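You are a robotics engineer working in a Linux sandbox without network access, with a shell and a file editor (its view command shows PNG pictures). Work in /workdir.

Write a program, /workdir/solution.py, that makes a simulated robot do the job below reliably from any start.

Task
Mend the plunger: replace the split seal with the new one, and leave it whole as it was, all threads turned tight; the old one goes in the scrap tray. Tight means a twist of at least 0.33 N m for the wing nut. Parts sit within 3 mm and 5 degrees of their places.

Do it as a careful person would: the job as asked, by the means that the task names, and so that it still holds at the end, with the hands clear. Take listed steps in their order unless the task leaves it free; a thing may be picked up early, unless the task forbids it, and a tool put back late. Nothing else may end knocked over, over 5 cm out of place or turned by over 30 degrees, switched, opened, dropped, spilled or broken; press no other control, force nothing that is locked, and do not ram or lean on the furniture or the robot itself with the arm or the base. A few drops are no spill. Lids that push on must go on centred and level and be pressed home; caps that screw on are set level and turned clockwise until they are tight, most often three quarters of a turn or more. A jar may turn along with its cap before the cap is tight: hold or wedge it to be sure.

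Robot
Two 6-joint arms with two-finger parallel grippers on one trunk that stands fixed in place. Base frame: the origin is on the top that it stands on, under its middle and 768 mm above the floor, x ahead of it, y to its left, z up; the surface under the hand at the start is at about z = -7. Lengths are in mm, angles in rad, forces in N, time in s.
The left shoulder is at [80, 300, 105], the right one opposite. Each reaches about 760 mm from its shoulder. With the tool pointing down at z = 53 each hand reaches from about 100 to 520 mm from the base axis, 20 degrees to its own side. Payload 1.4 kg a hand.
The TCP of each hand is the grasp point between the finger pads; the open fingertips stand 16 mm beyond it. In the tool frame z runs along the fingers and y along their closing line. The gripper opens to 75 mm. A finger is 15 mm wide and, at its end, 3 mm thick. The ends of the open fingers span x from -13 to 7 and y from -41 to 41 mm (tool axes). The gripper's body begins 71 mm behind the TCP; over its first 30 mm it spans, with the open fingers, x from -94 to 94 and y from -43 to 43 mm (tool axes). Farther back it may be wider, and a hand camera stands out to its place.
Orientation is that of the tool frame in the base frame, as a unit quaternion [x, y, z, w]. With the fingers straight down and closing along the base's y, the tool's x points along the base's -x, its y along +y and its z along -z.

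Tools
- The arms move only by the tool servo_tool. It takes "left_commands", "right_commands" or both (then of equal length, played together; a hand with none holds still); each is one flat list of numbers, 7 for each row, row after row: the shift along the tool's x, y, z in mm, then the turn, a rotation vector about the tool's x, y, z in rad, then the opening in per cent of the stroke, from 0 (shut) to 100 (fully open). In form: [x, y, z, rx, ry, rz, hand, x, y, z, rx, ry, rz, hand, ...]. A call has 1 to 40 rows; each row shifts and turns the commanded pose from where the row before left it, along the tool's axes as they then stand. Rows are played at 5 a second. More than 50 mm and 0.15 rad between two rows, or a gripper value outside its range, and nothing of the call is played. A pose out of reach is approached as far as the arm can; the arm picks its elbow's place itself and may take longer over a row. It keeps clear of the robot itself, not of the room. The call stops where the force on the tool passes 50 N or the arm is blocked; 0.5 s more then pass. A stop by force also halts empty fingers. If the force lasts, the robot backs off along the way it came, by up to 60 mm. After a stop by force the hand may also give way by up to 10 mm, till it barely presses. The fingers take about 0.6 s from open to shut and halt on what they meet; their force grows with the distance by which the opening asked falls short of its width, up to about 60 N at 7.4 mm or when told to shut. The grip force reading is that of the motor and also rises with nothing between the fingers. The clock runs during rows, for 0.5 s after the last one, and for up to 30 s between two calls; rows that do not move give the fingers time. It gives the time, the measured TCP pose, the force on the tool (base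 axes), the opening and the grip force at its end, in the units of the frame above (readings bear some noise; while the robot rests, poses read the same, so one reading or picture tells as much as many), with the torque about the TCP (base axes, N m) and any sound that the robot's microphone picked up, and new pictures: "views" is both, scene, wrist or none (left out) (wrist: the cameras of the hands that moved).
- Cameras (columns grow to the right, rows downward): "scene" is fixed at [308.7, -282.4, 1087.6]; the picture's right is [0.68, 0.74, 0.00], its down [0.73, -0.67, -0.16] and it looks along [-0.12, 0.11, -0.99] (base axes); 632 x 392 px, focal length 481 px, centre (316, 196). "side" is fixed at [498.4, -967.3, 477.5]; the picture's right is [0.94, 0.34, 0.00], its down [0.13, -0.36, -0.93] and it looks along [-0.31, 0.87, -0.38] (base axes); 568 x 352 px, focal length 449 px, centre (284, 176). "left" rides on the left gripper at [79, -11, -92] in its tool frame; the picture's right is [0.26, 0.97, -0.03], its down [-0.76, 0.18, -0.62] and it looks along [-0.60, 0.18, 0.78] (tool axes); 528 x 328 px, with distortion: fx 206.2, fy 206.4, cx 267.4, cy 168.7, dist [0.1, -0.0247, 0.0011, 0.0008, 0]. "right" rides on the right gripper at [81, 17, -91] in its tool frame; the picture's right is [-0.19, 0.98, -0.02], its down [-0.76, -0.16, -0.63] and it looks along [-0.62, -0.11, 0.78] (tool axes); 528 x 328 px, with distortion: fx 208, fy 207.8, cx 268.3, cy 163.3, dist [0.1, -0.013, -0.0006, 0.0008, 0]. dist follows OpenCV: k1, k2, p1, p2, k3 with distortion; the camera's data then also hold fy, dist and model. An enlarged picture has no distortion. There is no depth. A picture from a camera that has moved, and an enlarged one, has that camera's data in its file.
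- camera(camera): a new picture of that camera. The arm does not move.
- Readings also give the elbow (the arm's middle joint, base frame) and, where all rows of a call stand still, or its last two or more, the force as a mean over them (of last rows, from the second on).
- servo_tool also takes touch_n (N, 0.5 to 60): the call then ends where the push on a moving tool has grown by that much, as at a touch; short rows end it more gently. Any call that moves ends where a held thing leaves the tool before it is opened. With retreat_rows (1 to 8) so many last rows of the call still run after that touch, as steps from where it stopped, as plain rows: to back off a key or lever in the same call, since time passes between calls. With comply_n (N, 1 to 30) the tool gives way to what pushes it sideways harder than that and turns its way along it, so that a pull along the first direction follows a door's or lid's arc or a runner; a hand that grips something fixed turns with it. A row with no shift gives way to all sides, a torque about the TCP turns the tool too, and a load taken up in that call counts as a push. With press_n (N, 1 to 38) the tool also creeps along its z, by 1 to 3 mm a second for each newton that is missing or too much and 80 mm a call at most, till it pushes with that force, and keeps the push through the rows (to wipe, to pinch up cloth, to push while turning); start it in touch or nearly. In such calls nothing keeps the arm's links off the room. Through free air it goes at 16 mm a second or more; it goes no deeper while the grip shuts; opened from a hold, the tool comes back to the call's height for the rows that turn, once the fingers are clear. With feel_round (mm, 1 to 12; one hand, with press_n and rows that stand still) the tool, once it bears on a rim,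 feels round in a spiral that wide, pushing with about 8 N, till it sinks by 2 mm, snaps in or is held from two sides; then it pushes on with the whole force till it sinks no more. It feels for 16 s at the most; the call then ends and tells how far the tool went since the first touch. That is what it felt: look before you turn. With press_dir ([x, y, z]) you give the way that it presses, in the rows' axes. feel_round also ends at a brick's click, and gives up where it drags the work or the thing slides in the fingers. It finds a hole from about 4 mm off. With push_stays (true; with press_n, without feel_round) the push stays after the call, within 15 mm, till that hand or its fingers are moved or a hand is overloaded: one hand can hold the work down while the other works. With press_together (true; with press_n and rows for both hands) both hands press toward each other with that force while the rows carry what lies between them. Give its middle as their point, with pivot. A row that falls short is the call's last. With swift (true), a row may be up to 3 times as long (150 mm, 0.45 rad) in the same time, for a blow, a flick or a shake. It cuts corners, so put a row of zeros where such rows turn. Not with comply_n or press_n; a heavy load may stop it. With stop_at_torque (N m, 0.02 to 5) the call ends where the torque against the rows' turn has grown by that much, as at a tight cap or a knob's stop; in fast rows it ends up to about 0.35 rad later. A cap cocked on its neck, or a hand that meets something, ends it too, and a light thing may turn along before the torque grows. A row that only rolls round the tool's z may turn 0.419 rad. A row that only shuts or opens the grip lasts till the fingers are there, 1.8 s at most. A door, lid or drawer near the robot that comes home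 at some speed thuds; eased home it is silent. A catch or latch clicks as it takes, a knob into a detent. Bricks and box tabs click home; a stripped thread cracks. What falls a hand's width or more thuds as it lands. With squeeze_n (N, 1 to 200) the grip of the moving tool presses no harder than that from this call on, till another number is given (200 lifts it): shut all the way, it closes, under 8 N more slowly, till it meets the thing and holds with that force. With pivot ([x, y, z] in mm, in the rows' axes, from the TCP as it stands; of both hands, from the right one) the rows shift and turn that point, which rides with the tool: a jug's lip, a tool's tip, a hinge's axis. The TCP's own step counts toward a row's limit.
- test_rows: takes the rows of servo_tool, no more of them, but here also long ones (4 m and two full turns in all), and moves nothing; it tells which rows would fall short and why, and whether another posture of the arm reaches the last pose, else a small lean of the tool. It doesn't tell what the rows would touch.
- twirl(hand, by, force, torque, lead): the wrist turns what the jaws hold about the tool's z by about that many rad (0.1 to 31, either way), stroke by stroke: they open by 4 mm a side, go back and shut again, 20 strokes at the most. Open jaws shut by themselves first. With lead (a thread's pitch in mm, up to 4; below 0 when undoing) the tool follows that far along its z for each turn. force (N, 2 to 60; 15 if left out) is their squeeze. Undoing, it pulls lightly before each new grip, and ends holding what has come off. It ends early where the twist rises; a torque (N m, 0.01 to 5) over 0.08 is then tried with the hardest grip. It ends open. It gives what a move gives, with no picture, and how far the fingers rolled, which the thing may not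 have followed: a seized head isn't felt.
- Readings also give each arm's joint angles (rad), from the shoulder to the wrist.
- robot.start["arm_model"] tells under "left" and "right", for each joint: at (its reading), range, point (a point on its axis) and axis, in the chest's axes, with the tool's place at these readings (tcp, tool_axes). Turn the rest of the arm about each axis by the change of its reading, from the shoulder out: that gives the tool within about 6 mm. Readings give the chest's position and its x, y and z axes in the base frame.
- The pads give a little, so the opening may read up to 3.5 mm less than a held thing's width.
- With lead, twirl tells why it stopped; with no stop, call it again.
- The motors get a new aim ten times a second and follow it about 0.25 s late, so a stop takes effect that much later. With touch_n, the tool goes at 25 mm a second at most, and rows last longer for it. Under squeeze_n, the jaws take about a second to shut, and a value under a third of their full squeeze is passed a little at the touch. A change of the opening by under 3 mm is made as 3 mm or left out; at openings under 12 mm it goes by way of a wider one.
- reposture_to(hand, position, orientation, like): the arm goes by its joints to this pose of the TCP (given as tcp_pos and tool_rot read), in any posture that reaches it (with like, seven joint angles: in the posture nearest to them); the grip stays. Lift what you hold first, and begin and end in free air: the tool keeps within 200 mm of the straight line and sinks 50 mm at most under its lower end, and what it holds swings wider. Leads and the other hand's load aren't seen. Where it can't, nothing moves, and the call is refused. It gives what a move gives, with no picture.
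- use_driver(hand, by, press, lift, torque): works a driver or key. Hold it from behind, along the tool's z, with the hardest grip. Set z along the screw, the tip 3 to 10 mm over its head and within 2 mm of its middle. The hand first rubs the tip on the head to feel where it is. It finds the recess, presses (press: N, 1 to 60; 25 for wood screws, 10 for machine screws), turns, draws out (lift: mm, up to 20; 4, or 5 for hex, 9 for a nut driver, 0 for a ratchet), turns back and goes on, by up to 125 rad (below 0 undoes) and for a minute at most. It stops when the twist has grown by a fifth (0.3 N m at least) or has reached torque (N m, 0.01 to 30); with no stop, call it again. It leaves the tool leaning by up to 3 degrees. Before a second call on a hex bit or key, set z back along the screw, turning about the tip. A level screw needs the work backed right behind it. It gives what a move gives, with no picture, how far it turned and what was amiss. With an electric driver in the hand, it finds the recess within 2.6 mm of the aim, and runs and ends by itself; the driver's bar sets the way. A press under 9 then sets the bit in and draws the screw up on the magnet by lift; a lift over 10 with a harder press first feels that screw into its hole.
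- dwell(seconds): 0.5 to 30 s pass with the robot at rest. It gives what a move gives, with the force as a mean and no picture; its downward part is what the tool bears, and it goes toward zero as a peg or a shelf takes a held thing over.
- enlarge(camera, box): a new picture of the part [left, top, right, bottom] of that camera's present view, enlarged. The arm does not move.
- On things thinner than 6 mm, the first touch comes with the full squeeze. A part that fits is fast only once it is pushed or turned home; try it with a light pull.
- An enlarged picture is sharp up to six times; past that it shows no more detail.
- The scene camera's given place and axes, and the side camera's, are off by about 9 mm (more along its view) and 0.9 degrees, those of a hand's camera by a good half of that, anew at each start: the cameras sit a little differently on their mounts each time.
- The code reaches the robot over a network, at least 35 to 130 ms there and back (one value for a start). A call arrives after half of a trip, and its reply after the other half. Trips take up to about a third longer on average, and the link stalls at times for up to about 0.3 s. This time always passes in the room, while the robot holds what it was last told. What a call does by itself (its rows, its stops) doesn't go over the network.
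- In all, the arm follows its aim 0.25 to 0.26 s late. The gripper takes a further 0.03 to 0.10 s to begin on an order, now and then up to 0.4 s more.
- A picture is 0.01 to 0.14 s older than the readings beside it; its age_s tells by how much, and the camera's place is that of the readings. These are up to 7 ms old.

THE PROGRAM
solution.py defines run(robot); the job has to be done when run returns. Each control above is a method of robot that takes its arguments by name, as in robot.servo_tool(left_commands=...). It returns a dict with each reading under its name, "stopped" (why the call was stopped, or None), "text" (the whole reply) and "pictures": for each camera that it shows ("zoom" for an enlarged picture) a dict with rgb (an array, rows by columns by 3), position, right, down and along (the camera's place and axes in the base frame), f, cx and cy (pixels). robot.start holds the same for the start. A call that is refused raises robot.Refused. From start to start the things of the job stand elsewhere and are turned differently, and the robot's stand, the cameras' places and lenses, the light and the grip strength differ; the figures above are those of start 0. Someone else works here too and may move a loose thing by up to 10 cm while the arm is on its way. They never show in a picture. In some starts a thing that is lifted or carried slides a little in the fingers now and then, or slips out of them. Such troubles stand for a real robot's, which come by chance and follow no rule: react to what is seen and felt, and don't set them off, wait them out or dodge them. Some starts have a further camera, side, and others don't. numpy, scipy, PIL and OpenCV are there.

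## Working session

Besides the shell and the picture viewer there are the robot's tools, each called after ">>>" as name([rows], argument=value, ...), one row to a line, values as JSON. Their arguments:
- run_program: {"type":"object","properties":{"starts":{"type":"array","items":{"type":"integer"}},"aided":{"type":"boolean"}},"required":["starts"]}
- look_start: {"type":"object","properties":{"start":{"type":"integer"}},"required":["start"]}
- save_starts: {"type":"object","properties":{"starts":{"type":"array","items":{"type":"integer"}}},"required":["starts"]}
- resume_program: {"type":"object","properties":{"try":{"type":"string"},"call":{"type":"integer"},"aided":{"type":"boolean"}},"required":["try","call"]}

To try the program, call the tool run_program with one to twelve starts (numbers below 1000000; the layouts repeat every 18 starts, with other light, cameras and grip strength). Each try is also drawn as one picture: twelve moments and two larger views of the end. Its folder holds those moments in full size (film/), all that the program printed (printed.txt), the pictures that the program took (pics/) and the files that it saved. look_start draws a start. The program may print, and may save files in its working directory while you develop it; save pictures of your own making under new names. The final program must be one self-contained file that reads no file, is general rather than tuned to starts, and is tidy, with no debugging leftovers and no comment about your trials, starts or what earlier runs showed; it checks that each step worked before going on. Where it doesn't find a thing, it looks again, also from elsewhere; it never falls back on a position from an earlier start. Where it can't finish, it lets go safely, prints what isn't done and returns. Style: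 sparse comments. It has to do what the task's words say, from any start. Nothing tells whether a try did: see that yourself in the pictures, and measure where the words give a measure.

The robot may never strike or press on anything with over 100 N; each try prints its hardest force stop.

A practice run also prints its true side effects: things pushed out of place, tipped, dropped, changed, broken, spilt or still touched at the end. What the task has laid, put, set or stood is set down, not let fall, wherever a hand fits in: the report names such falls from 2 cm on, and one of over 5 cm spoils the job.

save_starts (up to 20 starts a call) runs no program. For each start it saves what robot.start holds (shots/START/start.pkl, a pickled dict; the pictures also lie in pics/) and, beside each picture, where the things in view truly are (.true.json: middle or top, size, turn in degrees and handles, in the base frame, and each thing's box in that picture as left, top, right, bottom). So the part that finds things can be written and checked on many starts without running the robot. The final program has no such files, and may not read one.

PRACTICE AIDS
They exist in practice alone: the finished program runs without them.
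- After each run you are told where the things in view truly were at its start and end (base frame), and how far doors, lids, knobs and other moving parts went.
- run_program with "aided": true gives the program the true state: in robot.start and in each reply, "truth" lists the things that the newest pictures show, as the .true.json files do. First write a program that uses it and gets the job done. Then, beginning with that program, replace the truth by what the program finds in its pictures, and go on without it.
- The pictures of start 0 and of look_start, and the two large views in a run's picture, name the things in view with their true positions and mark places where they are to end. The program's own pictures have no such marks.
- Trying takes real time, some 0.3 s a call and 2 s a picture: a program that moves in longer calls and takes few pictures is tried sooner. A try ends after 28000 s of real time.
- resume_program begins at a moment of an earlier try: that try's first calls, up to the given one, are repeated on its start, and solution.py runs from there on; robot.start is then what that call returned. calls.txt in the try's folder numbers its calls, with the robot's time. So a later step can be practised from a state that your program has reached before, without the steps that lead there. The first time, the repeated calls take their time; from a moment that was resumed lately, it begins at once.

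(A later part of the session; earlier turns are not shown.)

```bash
cd /workdir && wc -l src/*.py && cat tools/mk.sh && cat src/a0_debug.py src/a_math.py
```

```text
    44 src/a0_debug.py
   119 src/a_math.py
   285 src/b_edges.py
    60 src/c_shapes.py
   204 src/d_arm.py
   101 src/e_bench.py
   305 src/f_scene.py
    99 src/g_moves.py
   202 src/h_eyes.py
   614 src/i_job.py
  2033 total
cd /workdir; cat src/a0_debug.py src/[a-z]_*.py "$@" > solution.py; python3 -m py_compile solution.py
import pickle as _pk, os as _os, time as _time
_LOG=[]; _F=[]
def say(*a):
    if not _F: _F.append(open('log.txt','w'))
    import numpy as np
    np.set_printoptions(precision=2, suppress=True, linewidth=220)
    print(*a,file=_F[0],flush=True)
def six(g): return f"[{g[0]:.1f} {g[1]:.1f} {g[2]:.1f} | {g[3]/DEG:.1f} {g[4]/DEG:.1f} {g[5]/DEG:.1f}]"
def trace(a,n,o):
    import sys
    f=sys._getframe(1); names=[]
    while f and len(names)<2:
        if f.f_code.co_name not in('send','follow','move'): names.append(f.f_code.co_name)
        f=f.f_back
    r=a.reply; known=('time_s','left_','right_','chest','left joints','right joints','stopped')
    extra=' / '.join(l for l in r['text'].split('\n') if not l.startswith(known))
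    say(f"   #{_CALLS[0]} t={r['time_s']:.0f} {'<'.join(names)} n={n} p={a.T[:3,3].round(1)} roll={a.roll(a.T)/DEG:.0f} err={six(gap(a.aim,a.read))} F={a.force} T={a.torque} w={a.width} g={r[a.side+'_grip_force']} {o or ''} {r['stopped'] or ''} {extra}")
_CALLS=[0]
class Spy:
    def __init__(s,r): s._r=r; s.start=r.start; s.Refused=r.Refused; s.truth={t['name']:t for t in r.start.get('truth',[])}
    def __getattr__(s,k):
        f=getattr(s._r,k)
        def g(**kw):
            _CALLS[0]+=1; r=f(**kw)
            s.truth.update({t['name']:t for t in r.get('truth') or []})
            return r
        return g
def true_of(robot,part):
    t=robot.truth.get('brass follower' if part.name=='follower' else part.name)
    return f"TRUE {t['centre']} t{t['tilt']}" if t else ''
def keep(tag,**kw):
    if 'view' in kw:
        v=kw['view']; S=[STAND,NUT,SEAL,FOLLOWER,FINGERS[1],FINGERS[-1]]
        kw['view']=dict(jpg=cv2.imencode('.png',v.rgb)[1],f=v.f,centre=v.centre,eye=v.eye,hidden=np.packbits(v.hidden),screens=[(S.index(b.shape),b.out) for b in v.screens])
    with open('keep.pkl','ab') as f: _pk.dump((tag,_CALLS[0],kw),f)
def draw(view,bodies=(),k=1,clouds=()):
    im=(255*(cv2.resize(view.rgb,None,fx=k,fy=k,interpolation=cv2.INTER_CUBIC)/255)**.75).astype(np.uint8)
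    if bodies:
        e=Outline(view,bodies)
        for u,kind in zip(e.pixels,e.kinds): cv2.circle(im,tuple(np.rint(((u+.5)*k-.5)*16).astype(int).tolist()),12,[(0,255,0),(255,0,0),(0,120,255),(255,0,255)][kind],-1,cv2.LINE_AA,4)
    for P in clouds: cv2.polylines(im,[cv2.convexHull(np.rint(view.project(P)*k).astype(np.int32))],True,(0,255,255),1)
    return im
def shot(tag,view,bodies=(),clouds=()):
    _LOG.append(1); cv2.imwrite(f'v{len(_LOG):03d}_{_CALLS[0]}_{tag.replace(" ","")}.jpg',draw(view,bodies,1,clouds)[...,::-1],[cv2.IMWRITE_JPEG_QUALITY,90])
"""Mend the plunger: wing nut and follower off, split seal to the tray, new seal, follower and nut on."""

import contextlib
import itertools

import cv2
import numpy as np
from scipy.optimize import least_squares
from scipy.spatial import ConvexHull
from scipy.spatial.transform import Rotation

X, Y, Z = np.eye(3)
DEG = np.pi / 180


class Trouble(Exception):
    """A step did not work."""


# ---------------------------------------------------------------- geometry

def unit(v):
    return v / (np.linalg.norm(v, axis=-1, keepdims=True) + 1e-12)


def norm(v):
    return float(np.linalg.norm(v))


def wrap(angle, period=2 * np.pi):
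    return (angle + period / 2) % period - period / 2


def rot(v):
    return Rotation.from_rotvec(v).as_matrix()


def rotvec(R):
    return Rotation.from_matrix(R[:3, :3]).as_rotvec()


def pose(p=(0, 0, 0), R=np.eye(3)):
    T = np.tile(np.eye(4), np.shape(R)[:-2] + (1, 1))
    T[..., :3, :3], T[..., :3, 3] = R, p
    return T


def spin(angle):
    return pose(R=rot(Z * angle))


def about(p, turn):
    """The motion that turns by one or many rotation vectors about the point p."""
    return pose(p, rot(turn)) @ pose(-p)


def inv(T):
    return pose(-T[:3, :3].T @ T[:3, 3], T[:3, :3].T)


def apply(T, P):
    return np.asarray(P) @ T[:3, :3].T + T[:3, 3]


def nudge(T, d):
    """Shift T by d[:3] and turn it about its own origin by d[3:], both in the outer axes."""
    d = np.r_[d, np.zeros(6 - len(d))]
    return pose(T[:3, 3] + d[:3], rot(d[3:]) @ T[:3, :3])


def gap(A, B):
    """The nudge that takes A to B."""
    return np.r_[B[:3, 3] - A[:3, 3], rotvec(B[:3, :3] @ A[:3, :3].T)]


def heading(T):
    return np.arctan2(T[1, 0], T[0, 0])


def slope(T):
    return np.arccos(np.clip(T[2, 2], -1, 1))


def swing(a, b):
    """The shortest rotation vector from direction a to direction b."""
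    c = np.cross(a, b)
    return unit(c) * np.arctan2(norm(c), a @ b)


def levelled(T):
    return nudge(T, np.r_[0, 0, 0, swing(T[:3, 2], Z)])


def between(A, B, step, turn):
    """Poses along the straight way from A to B, B included."""
    d = gap(A, B)
    n = int(max(norm(d[:3]) / step, norm(d[3:]) / turn)) + 1
    return [nudge(A, d * (k + 1) / n) for k in range(n)]


def rings(*circles, count=12):
    """Points on circles about the z axis, each given as (radius, height)."""
    a = np.arange(count) * 2 * np.pi / count
    return np.vstack([np.c_[r * np.cos(a), r * np.sin(a), z + 0 * a] for r, z in circles])


def evolve(merit, crowd, rounds, tries=1500):
    """A seeded random search for the highest merit; returns the last crowd, best first, and its best merit."""
    dice = np.random.default_rng(0)
    for _ in range(rounds):
        merits = merit(crowd)
        elite = crowd[np.argsort(-merits)[:50]]
        a, b, c = elite[dice.integers(50, size=(3, tries))]
        crowd = np.vstack([elite, a + (b - c) * dice.uniform(0.1, 0.9, (tries, 1))])
    return crowd, float(merits.max())


def scatter(x, count=4500):
    return x + np.random.default_rng(0).normal(size=(count, len(x))) * np.linspace(0.3, 1.4, count)[:, None]
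```

```bash
cd /workdir && cat src/b_edges.py src/c_shapes.py
```

```text
# ---------------------------------------------------------------- shapes and their edges in pictures

UNSEEN = 0.35  # what an edge point out of sight scores
ANY, WARM, COOL, DARK = range(4)  # how the inner side of an outline differs from what lies behind it
CONTRAST = np.array([[0, 0, 0], [0, 0.9, 0.7], [0, -0.9, -0.7], [-1, 0, 0]], np.float32)


class Shape:
    """Edges to look for in pictures, and the solids that hide them."""

    def __init__(self):
        self.table = np.zeros((0, 14))
        self.drums, self.solids = [], []

    def add(self, P, along, face1, face2, kind, crease):
        columns = [np.broadcast_to(c, P.shape) for c in (P, along, face1, face2)]
        self.table = np.vstack([self.table, np.c_[np.hstack(columns), np.tile([kind, crease], (len(P), 1))]])

    def lathe(self, profile, kind=ANY):
        """A solid about the z axis; profile lists (radius, height, edge points) anticlockwise."""
        corners = np.array(profile, float)[:, :2]
        sides = np.roll(corners, -1, 0) - corners
        faces = unit(sides[:, ::-1] * [1, -1])
        for k, (r, z, n) in enumerate(profile):
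            a = np.linspace(0, 2 * np.pi, n, endpoint=False)
            out = np.c_[np.cos(a), np.sin(a), 0 * a]
            self.add(r * out + z * Z, np.cross(Z, out), *(f[0] * out + f[1] * Z for f in faces[[k - 1, k]]), kind, 1)
            if sides[k, 1] > 7 and (n or profile[k + 1][2]):
                self.drums.append((corners[k], sides[k], kind))
        section = cv2.fillPoly(np.zeros((600, 200), np.uint8), [np.rint(corners * 4 + [0, 4]).astype(np.int32)], 1)
        self.solids.append(lambda P: section[np.clip(P[..., 2] * 4 + 4.5, 0, 599).astype(int), np.minimum(
            np.hypot(P[..., 0], P[..., 1]) * 4 + 0.5, 199).astype(int)] > 0)
        return self

    def prism(self, foot, top, counts=(0, 0, 0), kind=ANY):
        """A convex solid between two anticlockwise polygons; counts are edge points for foot, top and sides."""
        foot, top = np.array(foot, float), np.array(top, float)
        up = unit(np.cross(foot[1] - foot[0], foot[2] - foot[1]))
        faces = unit(np.cross(np.roll(foot, -1, 0) - foot, top - foot))
        for ring, cap, n in zip((foot, top), (-up, up), counts):
            for a, b, face in zip(ring, np.roll(ring, -1, 0), faces):
                self.add(np.linspace(a, b, n + 2)[1:-1], unit(b - a), cap, face, kind, 0)
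        for k, (a, b) in enumerate(zip(foot, top)):
            self.add(np.linspace(a, b, counts[2] + 2)[1:-1], unit(b - a), faces[k - 1], faces[k], kind, 0)
        planes = np.vstack([faces, -up, up])
        levels = (planes * np.vstack([foot, foot[0], top[0]])).sum(1)
        self.solids.append(lambda P: (P @ planes.T < levels).all(-1))
        return self

    def edges(self, eye):
        """Points, tangents, outward directions, kinds, and which points face an eye at that place."""
        P, along, face1, face2, rest = np.split(self.table, [3, 6, 9, 12], axis=1)
        front1, front2 = (((eye - P) * face).sum(1) > 0 for face in (face1, face2))
        rim = front1 != front2
        parts = [(P, along, face1 + face2, np.where(rim, rest[:, 0], ANY), rim | (front1 & (rest[:, 1] > 0)))]
        for corner, side, kind in self.drums:
            rz = np.linspace(corner, corner + side, 7)[1:-1]
            share = (corner[0] + side[0] / side[1] * (eye[2] - corner[1])) / (np.hypot(*eye[:2]) + 1e-9)
            for sign in (-1, 1):
                a = np.arctan2(eye[1], eye[0]) + sign * np.arccos(np.clip(share, -1, 1))
                out = np.tile([np.cos(a), np.sin(a), 0], (5, 1))
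                parts.append((rz[:, :1] * out + rz[:, 1:] * Z, unit(side[0] * out + side[1] * Z), out,
                              np.full(5, kind), np.full(5, abs(share) < 0.9)))
        return [np.concatenate(column) for column in zip(*parts)]


class Body:
    def __init__(self, shape, T, scale=(1, 1, 1)):
        self.shape, self.out = shape, T @ np.diag([*scale, 1])
        self.back = np.linalg.inv(self.out)

    def edges(self, eye):
        P, along, outward, kinds, facing = self.shape.edges(apply(self.back, eye[:3, 3]))
        return apply(self.out, P), along @ self.out[:3, :3].T, outward @ self.out[:3, :3].T, kinds, facing

    def holds(self, P):
        local = apply(self.back, P)
        return np.any([inside(local) for inside in self.shape.solids], axis=0)


def in_sight(P, eye, bodies):
    steps = np.r_[1.2, np.arange(2.5, 60, 2), np.arange(62, 150, 4)]
    march = P[:, None] + unit(eye[:3, 3] - P)[:, None] * steps[:, None]
    free = np.ones(len(P), bool)
    for body in bodies:
        if body.shape.solids:
            free[free] = ~body.holds(march[free]).any(1)
    return free


def camera_pose(picture):
    axes = np.array([picture[k] for k in ("right", "down", "along")]).T
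    return pose(picture["position"], Rotation.from_matrix(axes).as_matrix())


class View:
    """An enlarged picture, which has no distortion; screens are bodies that may hide others in it."""

    def __init__(self, picture, eye, screens=()):
        self.eye, self.screens = eye, list(screens)
        self.f, self.centre = picture["f"], np.array([picture["cx"], picture["cy"]]) - 0.5
        self.rgb = np.ascontiguousarray(picture["rgb"], np.uint8)
        self.size = np.array(self.rgb.shape[1::-1])
        self.hidden = np.zeros(self.rgb.shape[:2], bool)
        r, g, b = cv2.split(np.log(cv2.GaussianBlur(self.rgb.astype(np.float32), (0, 0), 0.8) + 40))
        self.tones = cv2.merge([(r + g + b) / 3, r - g, (r + g) / 2 - b])

    def project(self, P):
        local = apply(inv(self.eye), P)
        return self.centre + self.f * local[..., :2] / np.maximum(local[..., 2:], 1)

    def grain(self, P):
        """Millimetres a pixel at these points."""
        return apply(inv(self.eye), P)[..., 2] / self.f

    def on_level(self, pixels, z):
        flat = (np.asarray(pixels, float) - self.centre) / self.f
        rays = np.concatenate([flat, np.ones_like(flat[..., :1])], -1) @ self.eye[:3, :3].T
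        return self.eye[:3, 3] + rays * (z - self.eye[2, 3]) / np.minimum(rays[..., 2:], -1e-3)

    def ground(self, z):
        return self.on_level(np.dstack(np.meshgrid(*map(np.arange, self.size))), z)

    def covered(self, clouds):
        """The pixels that the convex hulls of these point clouds cover."""
        mask = np.zeros(self.hidden.shape, np.uint8)
        for P in clouds:
            P = P[self.grain(P) * self.f > 10]
            if len(P):
                cv2.fillConvexPoly(mask, cv2.convexHull(np.rint(self.project(P)).astype(np.int32)), 1)
        return mask > 0

    def shows(self, pixels, margin=3):
        return ((pixels >= margin) & (pixels < self.size - margin)).all(-1)

    def sample(self, image, P):
        """An image of this view at a grid of points; zero where they are out of the picture."""
        return cv2.remap(image.astype(np.float32), self.project(P).astype(np.float32), None, cv2.INTER_LINEAR, borderValue=0)

    def steps_across(self, edge, reach):
        """Offsets and strengths of the four clearest steps in tone along each normal of an outline."""
        offsets = np.arange(-reach - 2, reach + 3)
        line = edge.pixels[:, None] + offsets[:, None] * edge.normals[:, None]
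        aside = (edge.normals[:, ::-1] * [-1, 1])[:, None]
        tones = sum(cv2.remap(self.tones, (line + k * aside).astype(np.float32), None, cv2.INTER_LINEAR,
                              borderMode=cv2.BORDER_REPLICATE) for k in (-2.4, -1.2, 0, 1.2, 2.4)) / 5
        fall = tones[:, :-2] - tones[:, 2:]
        rise = np.where(edge.kinds[:, None] == ANY, np.linalg.norm(fall, axis=2),
                        2 * (fall * CONTRAST[edge.kinds][:, None]).sum(2))
        before, here, after = rise[:, :-2], rise[:, 1:-1], rise[:, 2:]
        peaks = np.where((here >= before) & (here > after) & (here > 0.03), here, 0)
        exact = offsets[2:-2] + 0.5 * (after - before) / np.maximum(2 * here - before - after, 1e-6)
        best = np.argsort(-peaks, axis=1)[:, :4]
        return np.take_along_axis(exact, best, 1), np.take_along_axis(peaks, best, 1)

    def edge_maps(self, kinds, slack):
        """By kind and by sixteen directions, how clear such an edge lies within slack pixels; at half size."""
        tones = cv2.GaussianBlur(self.tones, (0, 0), 0.7)
        gx, gy = (cv2.Sobel(tones, -1, k, 1 - k, scale=0.25)[::2, ::2] for k in (1, 0))
        disc = cv2.getStructuringElement(cv2.MORPH_ELLIPSE, (2 * int(round(slack / 2.5)) + 1,) * 2)
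        maps = np.zeros((4, 16, *gx.shape[:2]), np.float32)
        for kind in set(kinds):
            if kind == ANY:
                xx, yy, xy = (gx * gx).sum(2), (gy * gy).sum(2), (gx * gy).sum(2)
                size, facing, period = np.sqrt(xx + yy), 0.5 * np.arctan2(2 * xy, xx - yy), np.pi
            else:
                u, v = -gx @ CONTRAST[kind], -gy @ CONTRAST[kind]
                size, facing, period = 2 * np.hypot(u, v), np.arctan2(v, u), 2 * np.pi
            clear = np.clip((size - 0.025) / 0.12, 0, 1)
            for k in range(16):
                near = clear * np.clip(1.3 - np.abs(wrap(facing - k * np.pi / 8, period)) / 0.4, 0, 1)
                maps[kind, k] = cv2.GaussianBlur(cv2.dilate(near.astype(np.float32), disc), (0, 0), slack / 4 + 0.3)
        maps[..., self.hidden[::2, ::2]] = UNSEEN
        return maps


class Outline:
    """The edge points of some bodies that a view shows."""

    def __init__(self, view, bodies):
        P, along, outward, kinds, facing = map(np.concatenate, zip(*(body.edges(view.eye) for body in bodies)))
        pixels, grain = view.project(P), view.grain(P)
        index = np.flatnonzero(facing & view.shows(pixels) & (grain * view.f > 20))
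        index = index[in_sight(P[index] + 0.4 * unit(outward[index]), view.eye, [*bodies, *view.screens])]
        along, outward = (view.project(P[index] + 0.1 * v[index]) - pixels[index] for v in (along, outward))
        normals = unit(along)[:, ::-1] * [-1, 1]
        self.normals = normals * np.where((normals * outward).sum(1) < 0, -1, 1)[:, None]
        self.sectors = np.rint(np.arctan2(self.normals[:, 1], self.normals[:, 0]) * 8 / np.pi).astype(int) % 16
        self.view, self.index, self.points, self.pixels = view, index, P[index], pixels[index]
        self.kinds, self.grain = kinds[index].astype(int), grain[index]

    def share_met(self, within=0.5):
        """The share of the points that have an edge within so many millimetres."""
        if len(self.index) < 12:
            return 0.0
        width = np.maximum(within / self.grain, 1.2)
        offsets, strength = self.view.steps_across(self, int(width.max()) + 2)
        return float(((np.abs(offsets) < width[:, None]) & (strength > 0.045)).any(1).sum() / max(len(width), 45))


def sweep(view, choices, reach, slack):
    """Slide each choice of bodies over the picture; lists (score, its number, its level shift), best first."""
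    edges = [(k, edge) for k, edge in enumerate(Outline(view, bodies) for bodies in choices) if len(edge.index) > 12]
    if not edges:
        return []
    grain = np.median(edges[0][1].grain)
    n = int(reach / grain / 2) + 1
    maps = view.edge_maps(np.concatenate([edge.kinds for _, edge in edges]), slack / grain)
    maps = np.pad(maps, [(0, 0), (0, 0), (n, n), (n, n)], constant_values=UNSEEN)
    found = []
    for k, edge in edges:
        total = sum(maps[kind, sector, v:v + 2 * n + 1, u:u + 2 * n + 1]
                    for kind, sector, (u, v) in zip(edge.kinds, edge.sectors, np.rint(edge.pixels / 2).astype(int)))
        _, score, _, cell = cv2.minMaxLoc(total)
        middle = np.median(edge.points, axis=0)
        there = view.on_level(view.project(middle) + 2 * (np.array(cell) - n), middle[2])
        found.append((score / len(edge.index), k, there - middle))
    return sorted(found, key=lambda entry: -entry[0])


def outlines(views, build, spread, x):
    """The outlines of build(x), each with the slopes of its pixels against x, in units of the spread."""
    bodies, shifted = build(x), [build(x + 1e-3 * step) for step in np.diag(spread)]
    found = []
    for view in views:
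        edge = Outline(view, bodies)
        if len(edge.index) > 5:
            moved = [np.vstack([body.edges(view.eye)[0] for body in other])[edge.index] for other in shifted]
            found.append((edge, (view.project(moved) - edge.pixels) / 1e-3))
    return found


def search(view, build, spread, slacks=(5, 2.5, 1.2)):
    """A rough x for fit()."""
    spread = np.asarray(spread, float)
    x = np.zeros(len(spread))
    crowd = scatter(x)
    for slack in slacks:
        for edge, slopes in outlines([view], build, spread, x):
            maps = view.edge_maps(edge.kinds, slack / np.median(edge.grain))
            rows, columns = maps.shape[2:]
            pixels, slopes = edge.pixels.astype(np.float32), slopes.astype(np.float32)

            def merit(tried):
                steps = (tried - x / spread).astype(np.float32)
                u, v = ((pixels[:, k] + steps @ slopes[..., k] + 1).astype(np.int32) >> 1 for k in (0, 1))
                inside = (u >= 0) & (u < columns) & (v >= 0) & (v < rows)
                cells = ((edge.kinds * 16 + edge.sectors) * rows + v) * columns + u
                return np.where(inside, maps.take(cells, mode="clip"), UNSEEN).mean(1) - 0.002 * (tried ** 2).sum(1)

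            crowd, _ = evolve(merit, crowd, 4)
            x = crowd[0] * spread
    return x


def fit(views, build, spread, x, reaches=(1.6, 0.9, 0.5)):
    """Refine x, which lies about zero with the given spread, till the bodies build(x) lie on the pictures' edges."""
    spread, x = np.asarray(spread, float), np.array(x, float)
    for reach in reaches:
        parts = []
        for edge, slopes in outlines(views, build, spread, x):
            width = np.maximum(reach / edge.grain, 1.2 + min(reach, 2))
            parts.append(((slopes * edge.normals).sum(2).T, width, *edge.view.steps_across(edge, int(width.max()) + 2)))
        if not parts:
            break
        slopes, width, offsets, strength = map(np.concatenate, zip(*parts))
        strength = strength / (strength + 0.1)
        step, rows = np.zeros(len(x)), np.arange(len(width))
        for narrowing in (1, 1, 1, 0.8, 0.8, 0.6, 0.6, 0.6):
            misses = offsets - (slopes @ step)[:, None]
            trust = strength / (1 + (misses / (0.7 * narrowing * width[:, None])) ** 2) ** 2
            pick = trust.argmax(1)
            weight = trust[rows, pick] / (0.7 * width) ** 2
            step = np.linalg.solve(slopes.T @ (slopes * weight[:, None]) + np.eye(len(x)),
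                                   slopes.T @ (weight * offsets[rows, pick]) - x / spread)
        x += step * spread
    return x


def locate(views, build, spread, slacks=(5, 2.5, 1.2), within=0.5):
    """The x for which build(x) suits the views best, and the share of its edges that the first view bears out."""
    x = fit(views, build, spread, search(views[0], build, spread, slacks), within * np.array([3.2, 1.8, 1]))
    return x, Outline(views[0], build(x)).share_met(within)


# ---------------------------------------------------------------- the things, at a nominal size

OBLONG = np.array([[1, 1, 1], [-1, 1, 1], [-1, -1, 1], [1, -1, 1.0]])
TIP = 16.0
PAD = np.array([0, 0, 10.5])
STROKE = 75.0
STUD_TOP = 109.0
PITCH = 1.5
# z, back, front and thickness, in tool axes
FINGER = [(-45.3, -50.3, 6.85, 21.4), (-11.1, -25.2, 6.5, 7.6), (2.6, -16.5, 6.5, 5.15), (15, -5.3, 6.75, 2.7),
          (TIP, -3.9, 6.3, 2.55)]
WING = np.array([(8, 0, 2), (16.7, 0, 4.7), (21.95, 0, 12.2), (21.3, 0, 16.1), (19.55, 0, 18.85), (13, 0, 19.05),
                 (8, 0, 9)])


def block(length, width, low, high):
    return np.vstack([OBLONG * [length / 2, width / 2, z] for z in (low, high)])


def stand_shape():
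    shape = Shape().prism(OBLONG * [68.85, 41.9, 1.7], OBLONG * [68.85, 41.9, 10.5], (24, 24, 0), WARM)
    head = apply(spin(90 * DEG), rings((6.15, 0), count=6))
    for bolt in OBLONG * [55.7, 28.85, 0]:
        shape.prism(bolt + head + 12 * Z, bolt + head + 15.3 * Z, (3, 3, 0), COOL)
    shape.prism(OBLONG * [31.6, 20.9, 11], OBLONG * [31.6, 20.9, 27.7], (8, 8, 0), COOL)
    return shape.lathe([(0, 28, 0), (10, 28, 0), (11, 41, 0), (25.2, 63, 0), (25.2, 66.2, 48), (23.5, 68, 0),
                        (8.5, 68, 0), (8.5, 83.6, 0), (5.4, 91.8, 0), (5.4, 108.1, 12), (4.65, STUD_TOP, 16),
                        (0, STUD_TOP, 0)])


def nut_shape():
    shape = Shape().lathe([(5.65, 0.35, 20), (10.2, 0.35, 24), (10.2, 10.7, 32), (9.5, 11.6, 0), (6.75, 11.6, 20),
                           (5.65, 10.35, 20)])
    for flip in ([1, 1, 1], [-1, -1, 1]):
        shape.prism((WING + 2.45 * Y) * flip, (WING - 2.45 * Y) * flip, (4, 4, 3))
    return shape


def finger_shape(side):
    shape = Shape()
    cuts = [np.array([[back, 0, z], [front, 0, z], [front, side * thick, z], [back, side * thick, z]])[::side]
            for z, back, front, thick in FINGER]
    for foot, top, counts in zip(cuts, cuts[1:], [(0, 0, 12), (0, 0, 14), (0, 0, 12), (0, 4, 3)]):
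        shape.prism(foot, top, counts, DARK)
    return shape


STAND = stand_shape()
NUT = nut_shape()
SEAL = Shape().lathe([(9.05, 0, 28), (26.7, 1.8, 40), (27.8, 16.1, 60), (25.3, 16.1, 60), (23.9, 3.45, 0),
                      (9.05, 3.45, 28)])
FOLLOWER = Shape().lathe([(9.1, 0, 28), (22.85, 0, 40), (22.85, 4.05, 60), (14.95, 6, 0), (14.95, 24.05, 40),
                          (14, 25.5, 0), (10.25, 25.5, 28), (9.1, 23.3, 28)])
FINGERS = {side: finger_shape(side) for side in (1, -1)}


def fingers(T, width):
    return [Body(shape, T @ pose(side * width / 2 * Y)) for side, shape in FINGERS.items()]
```

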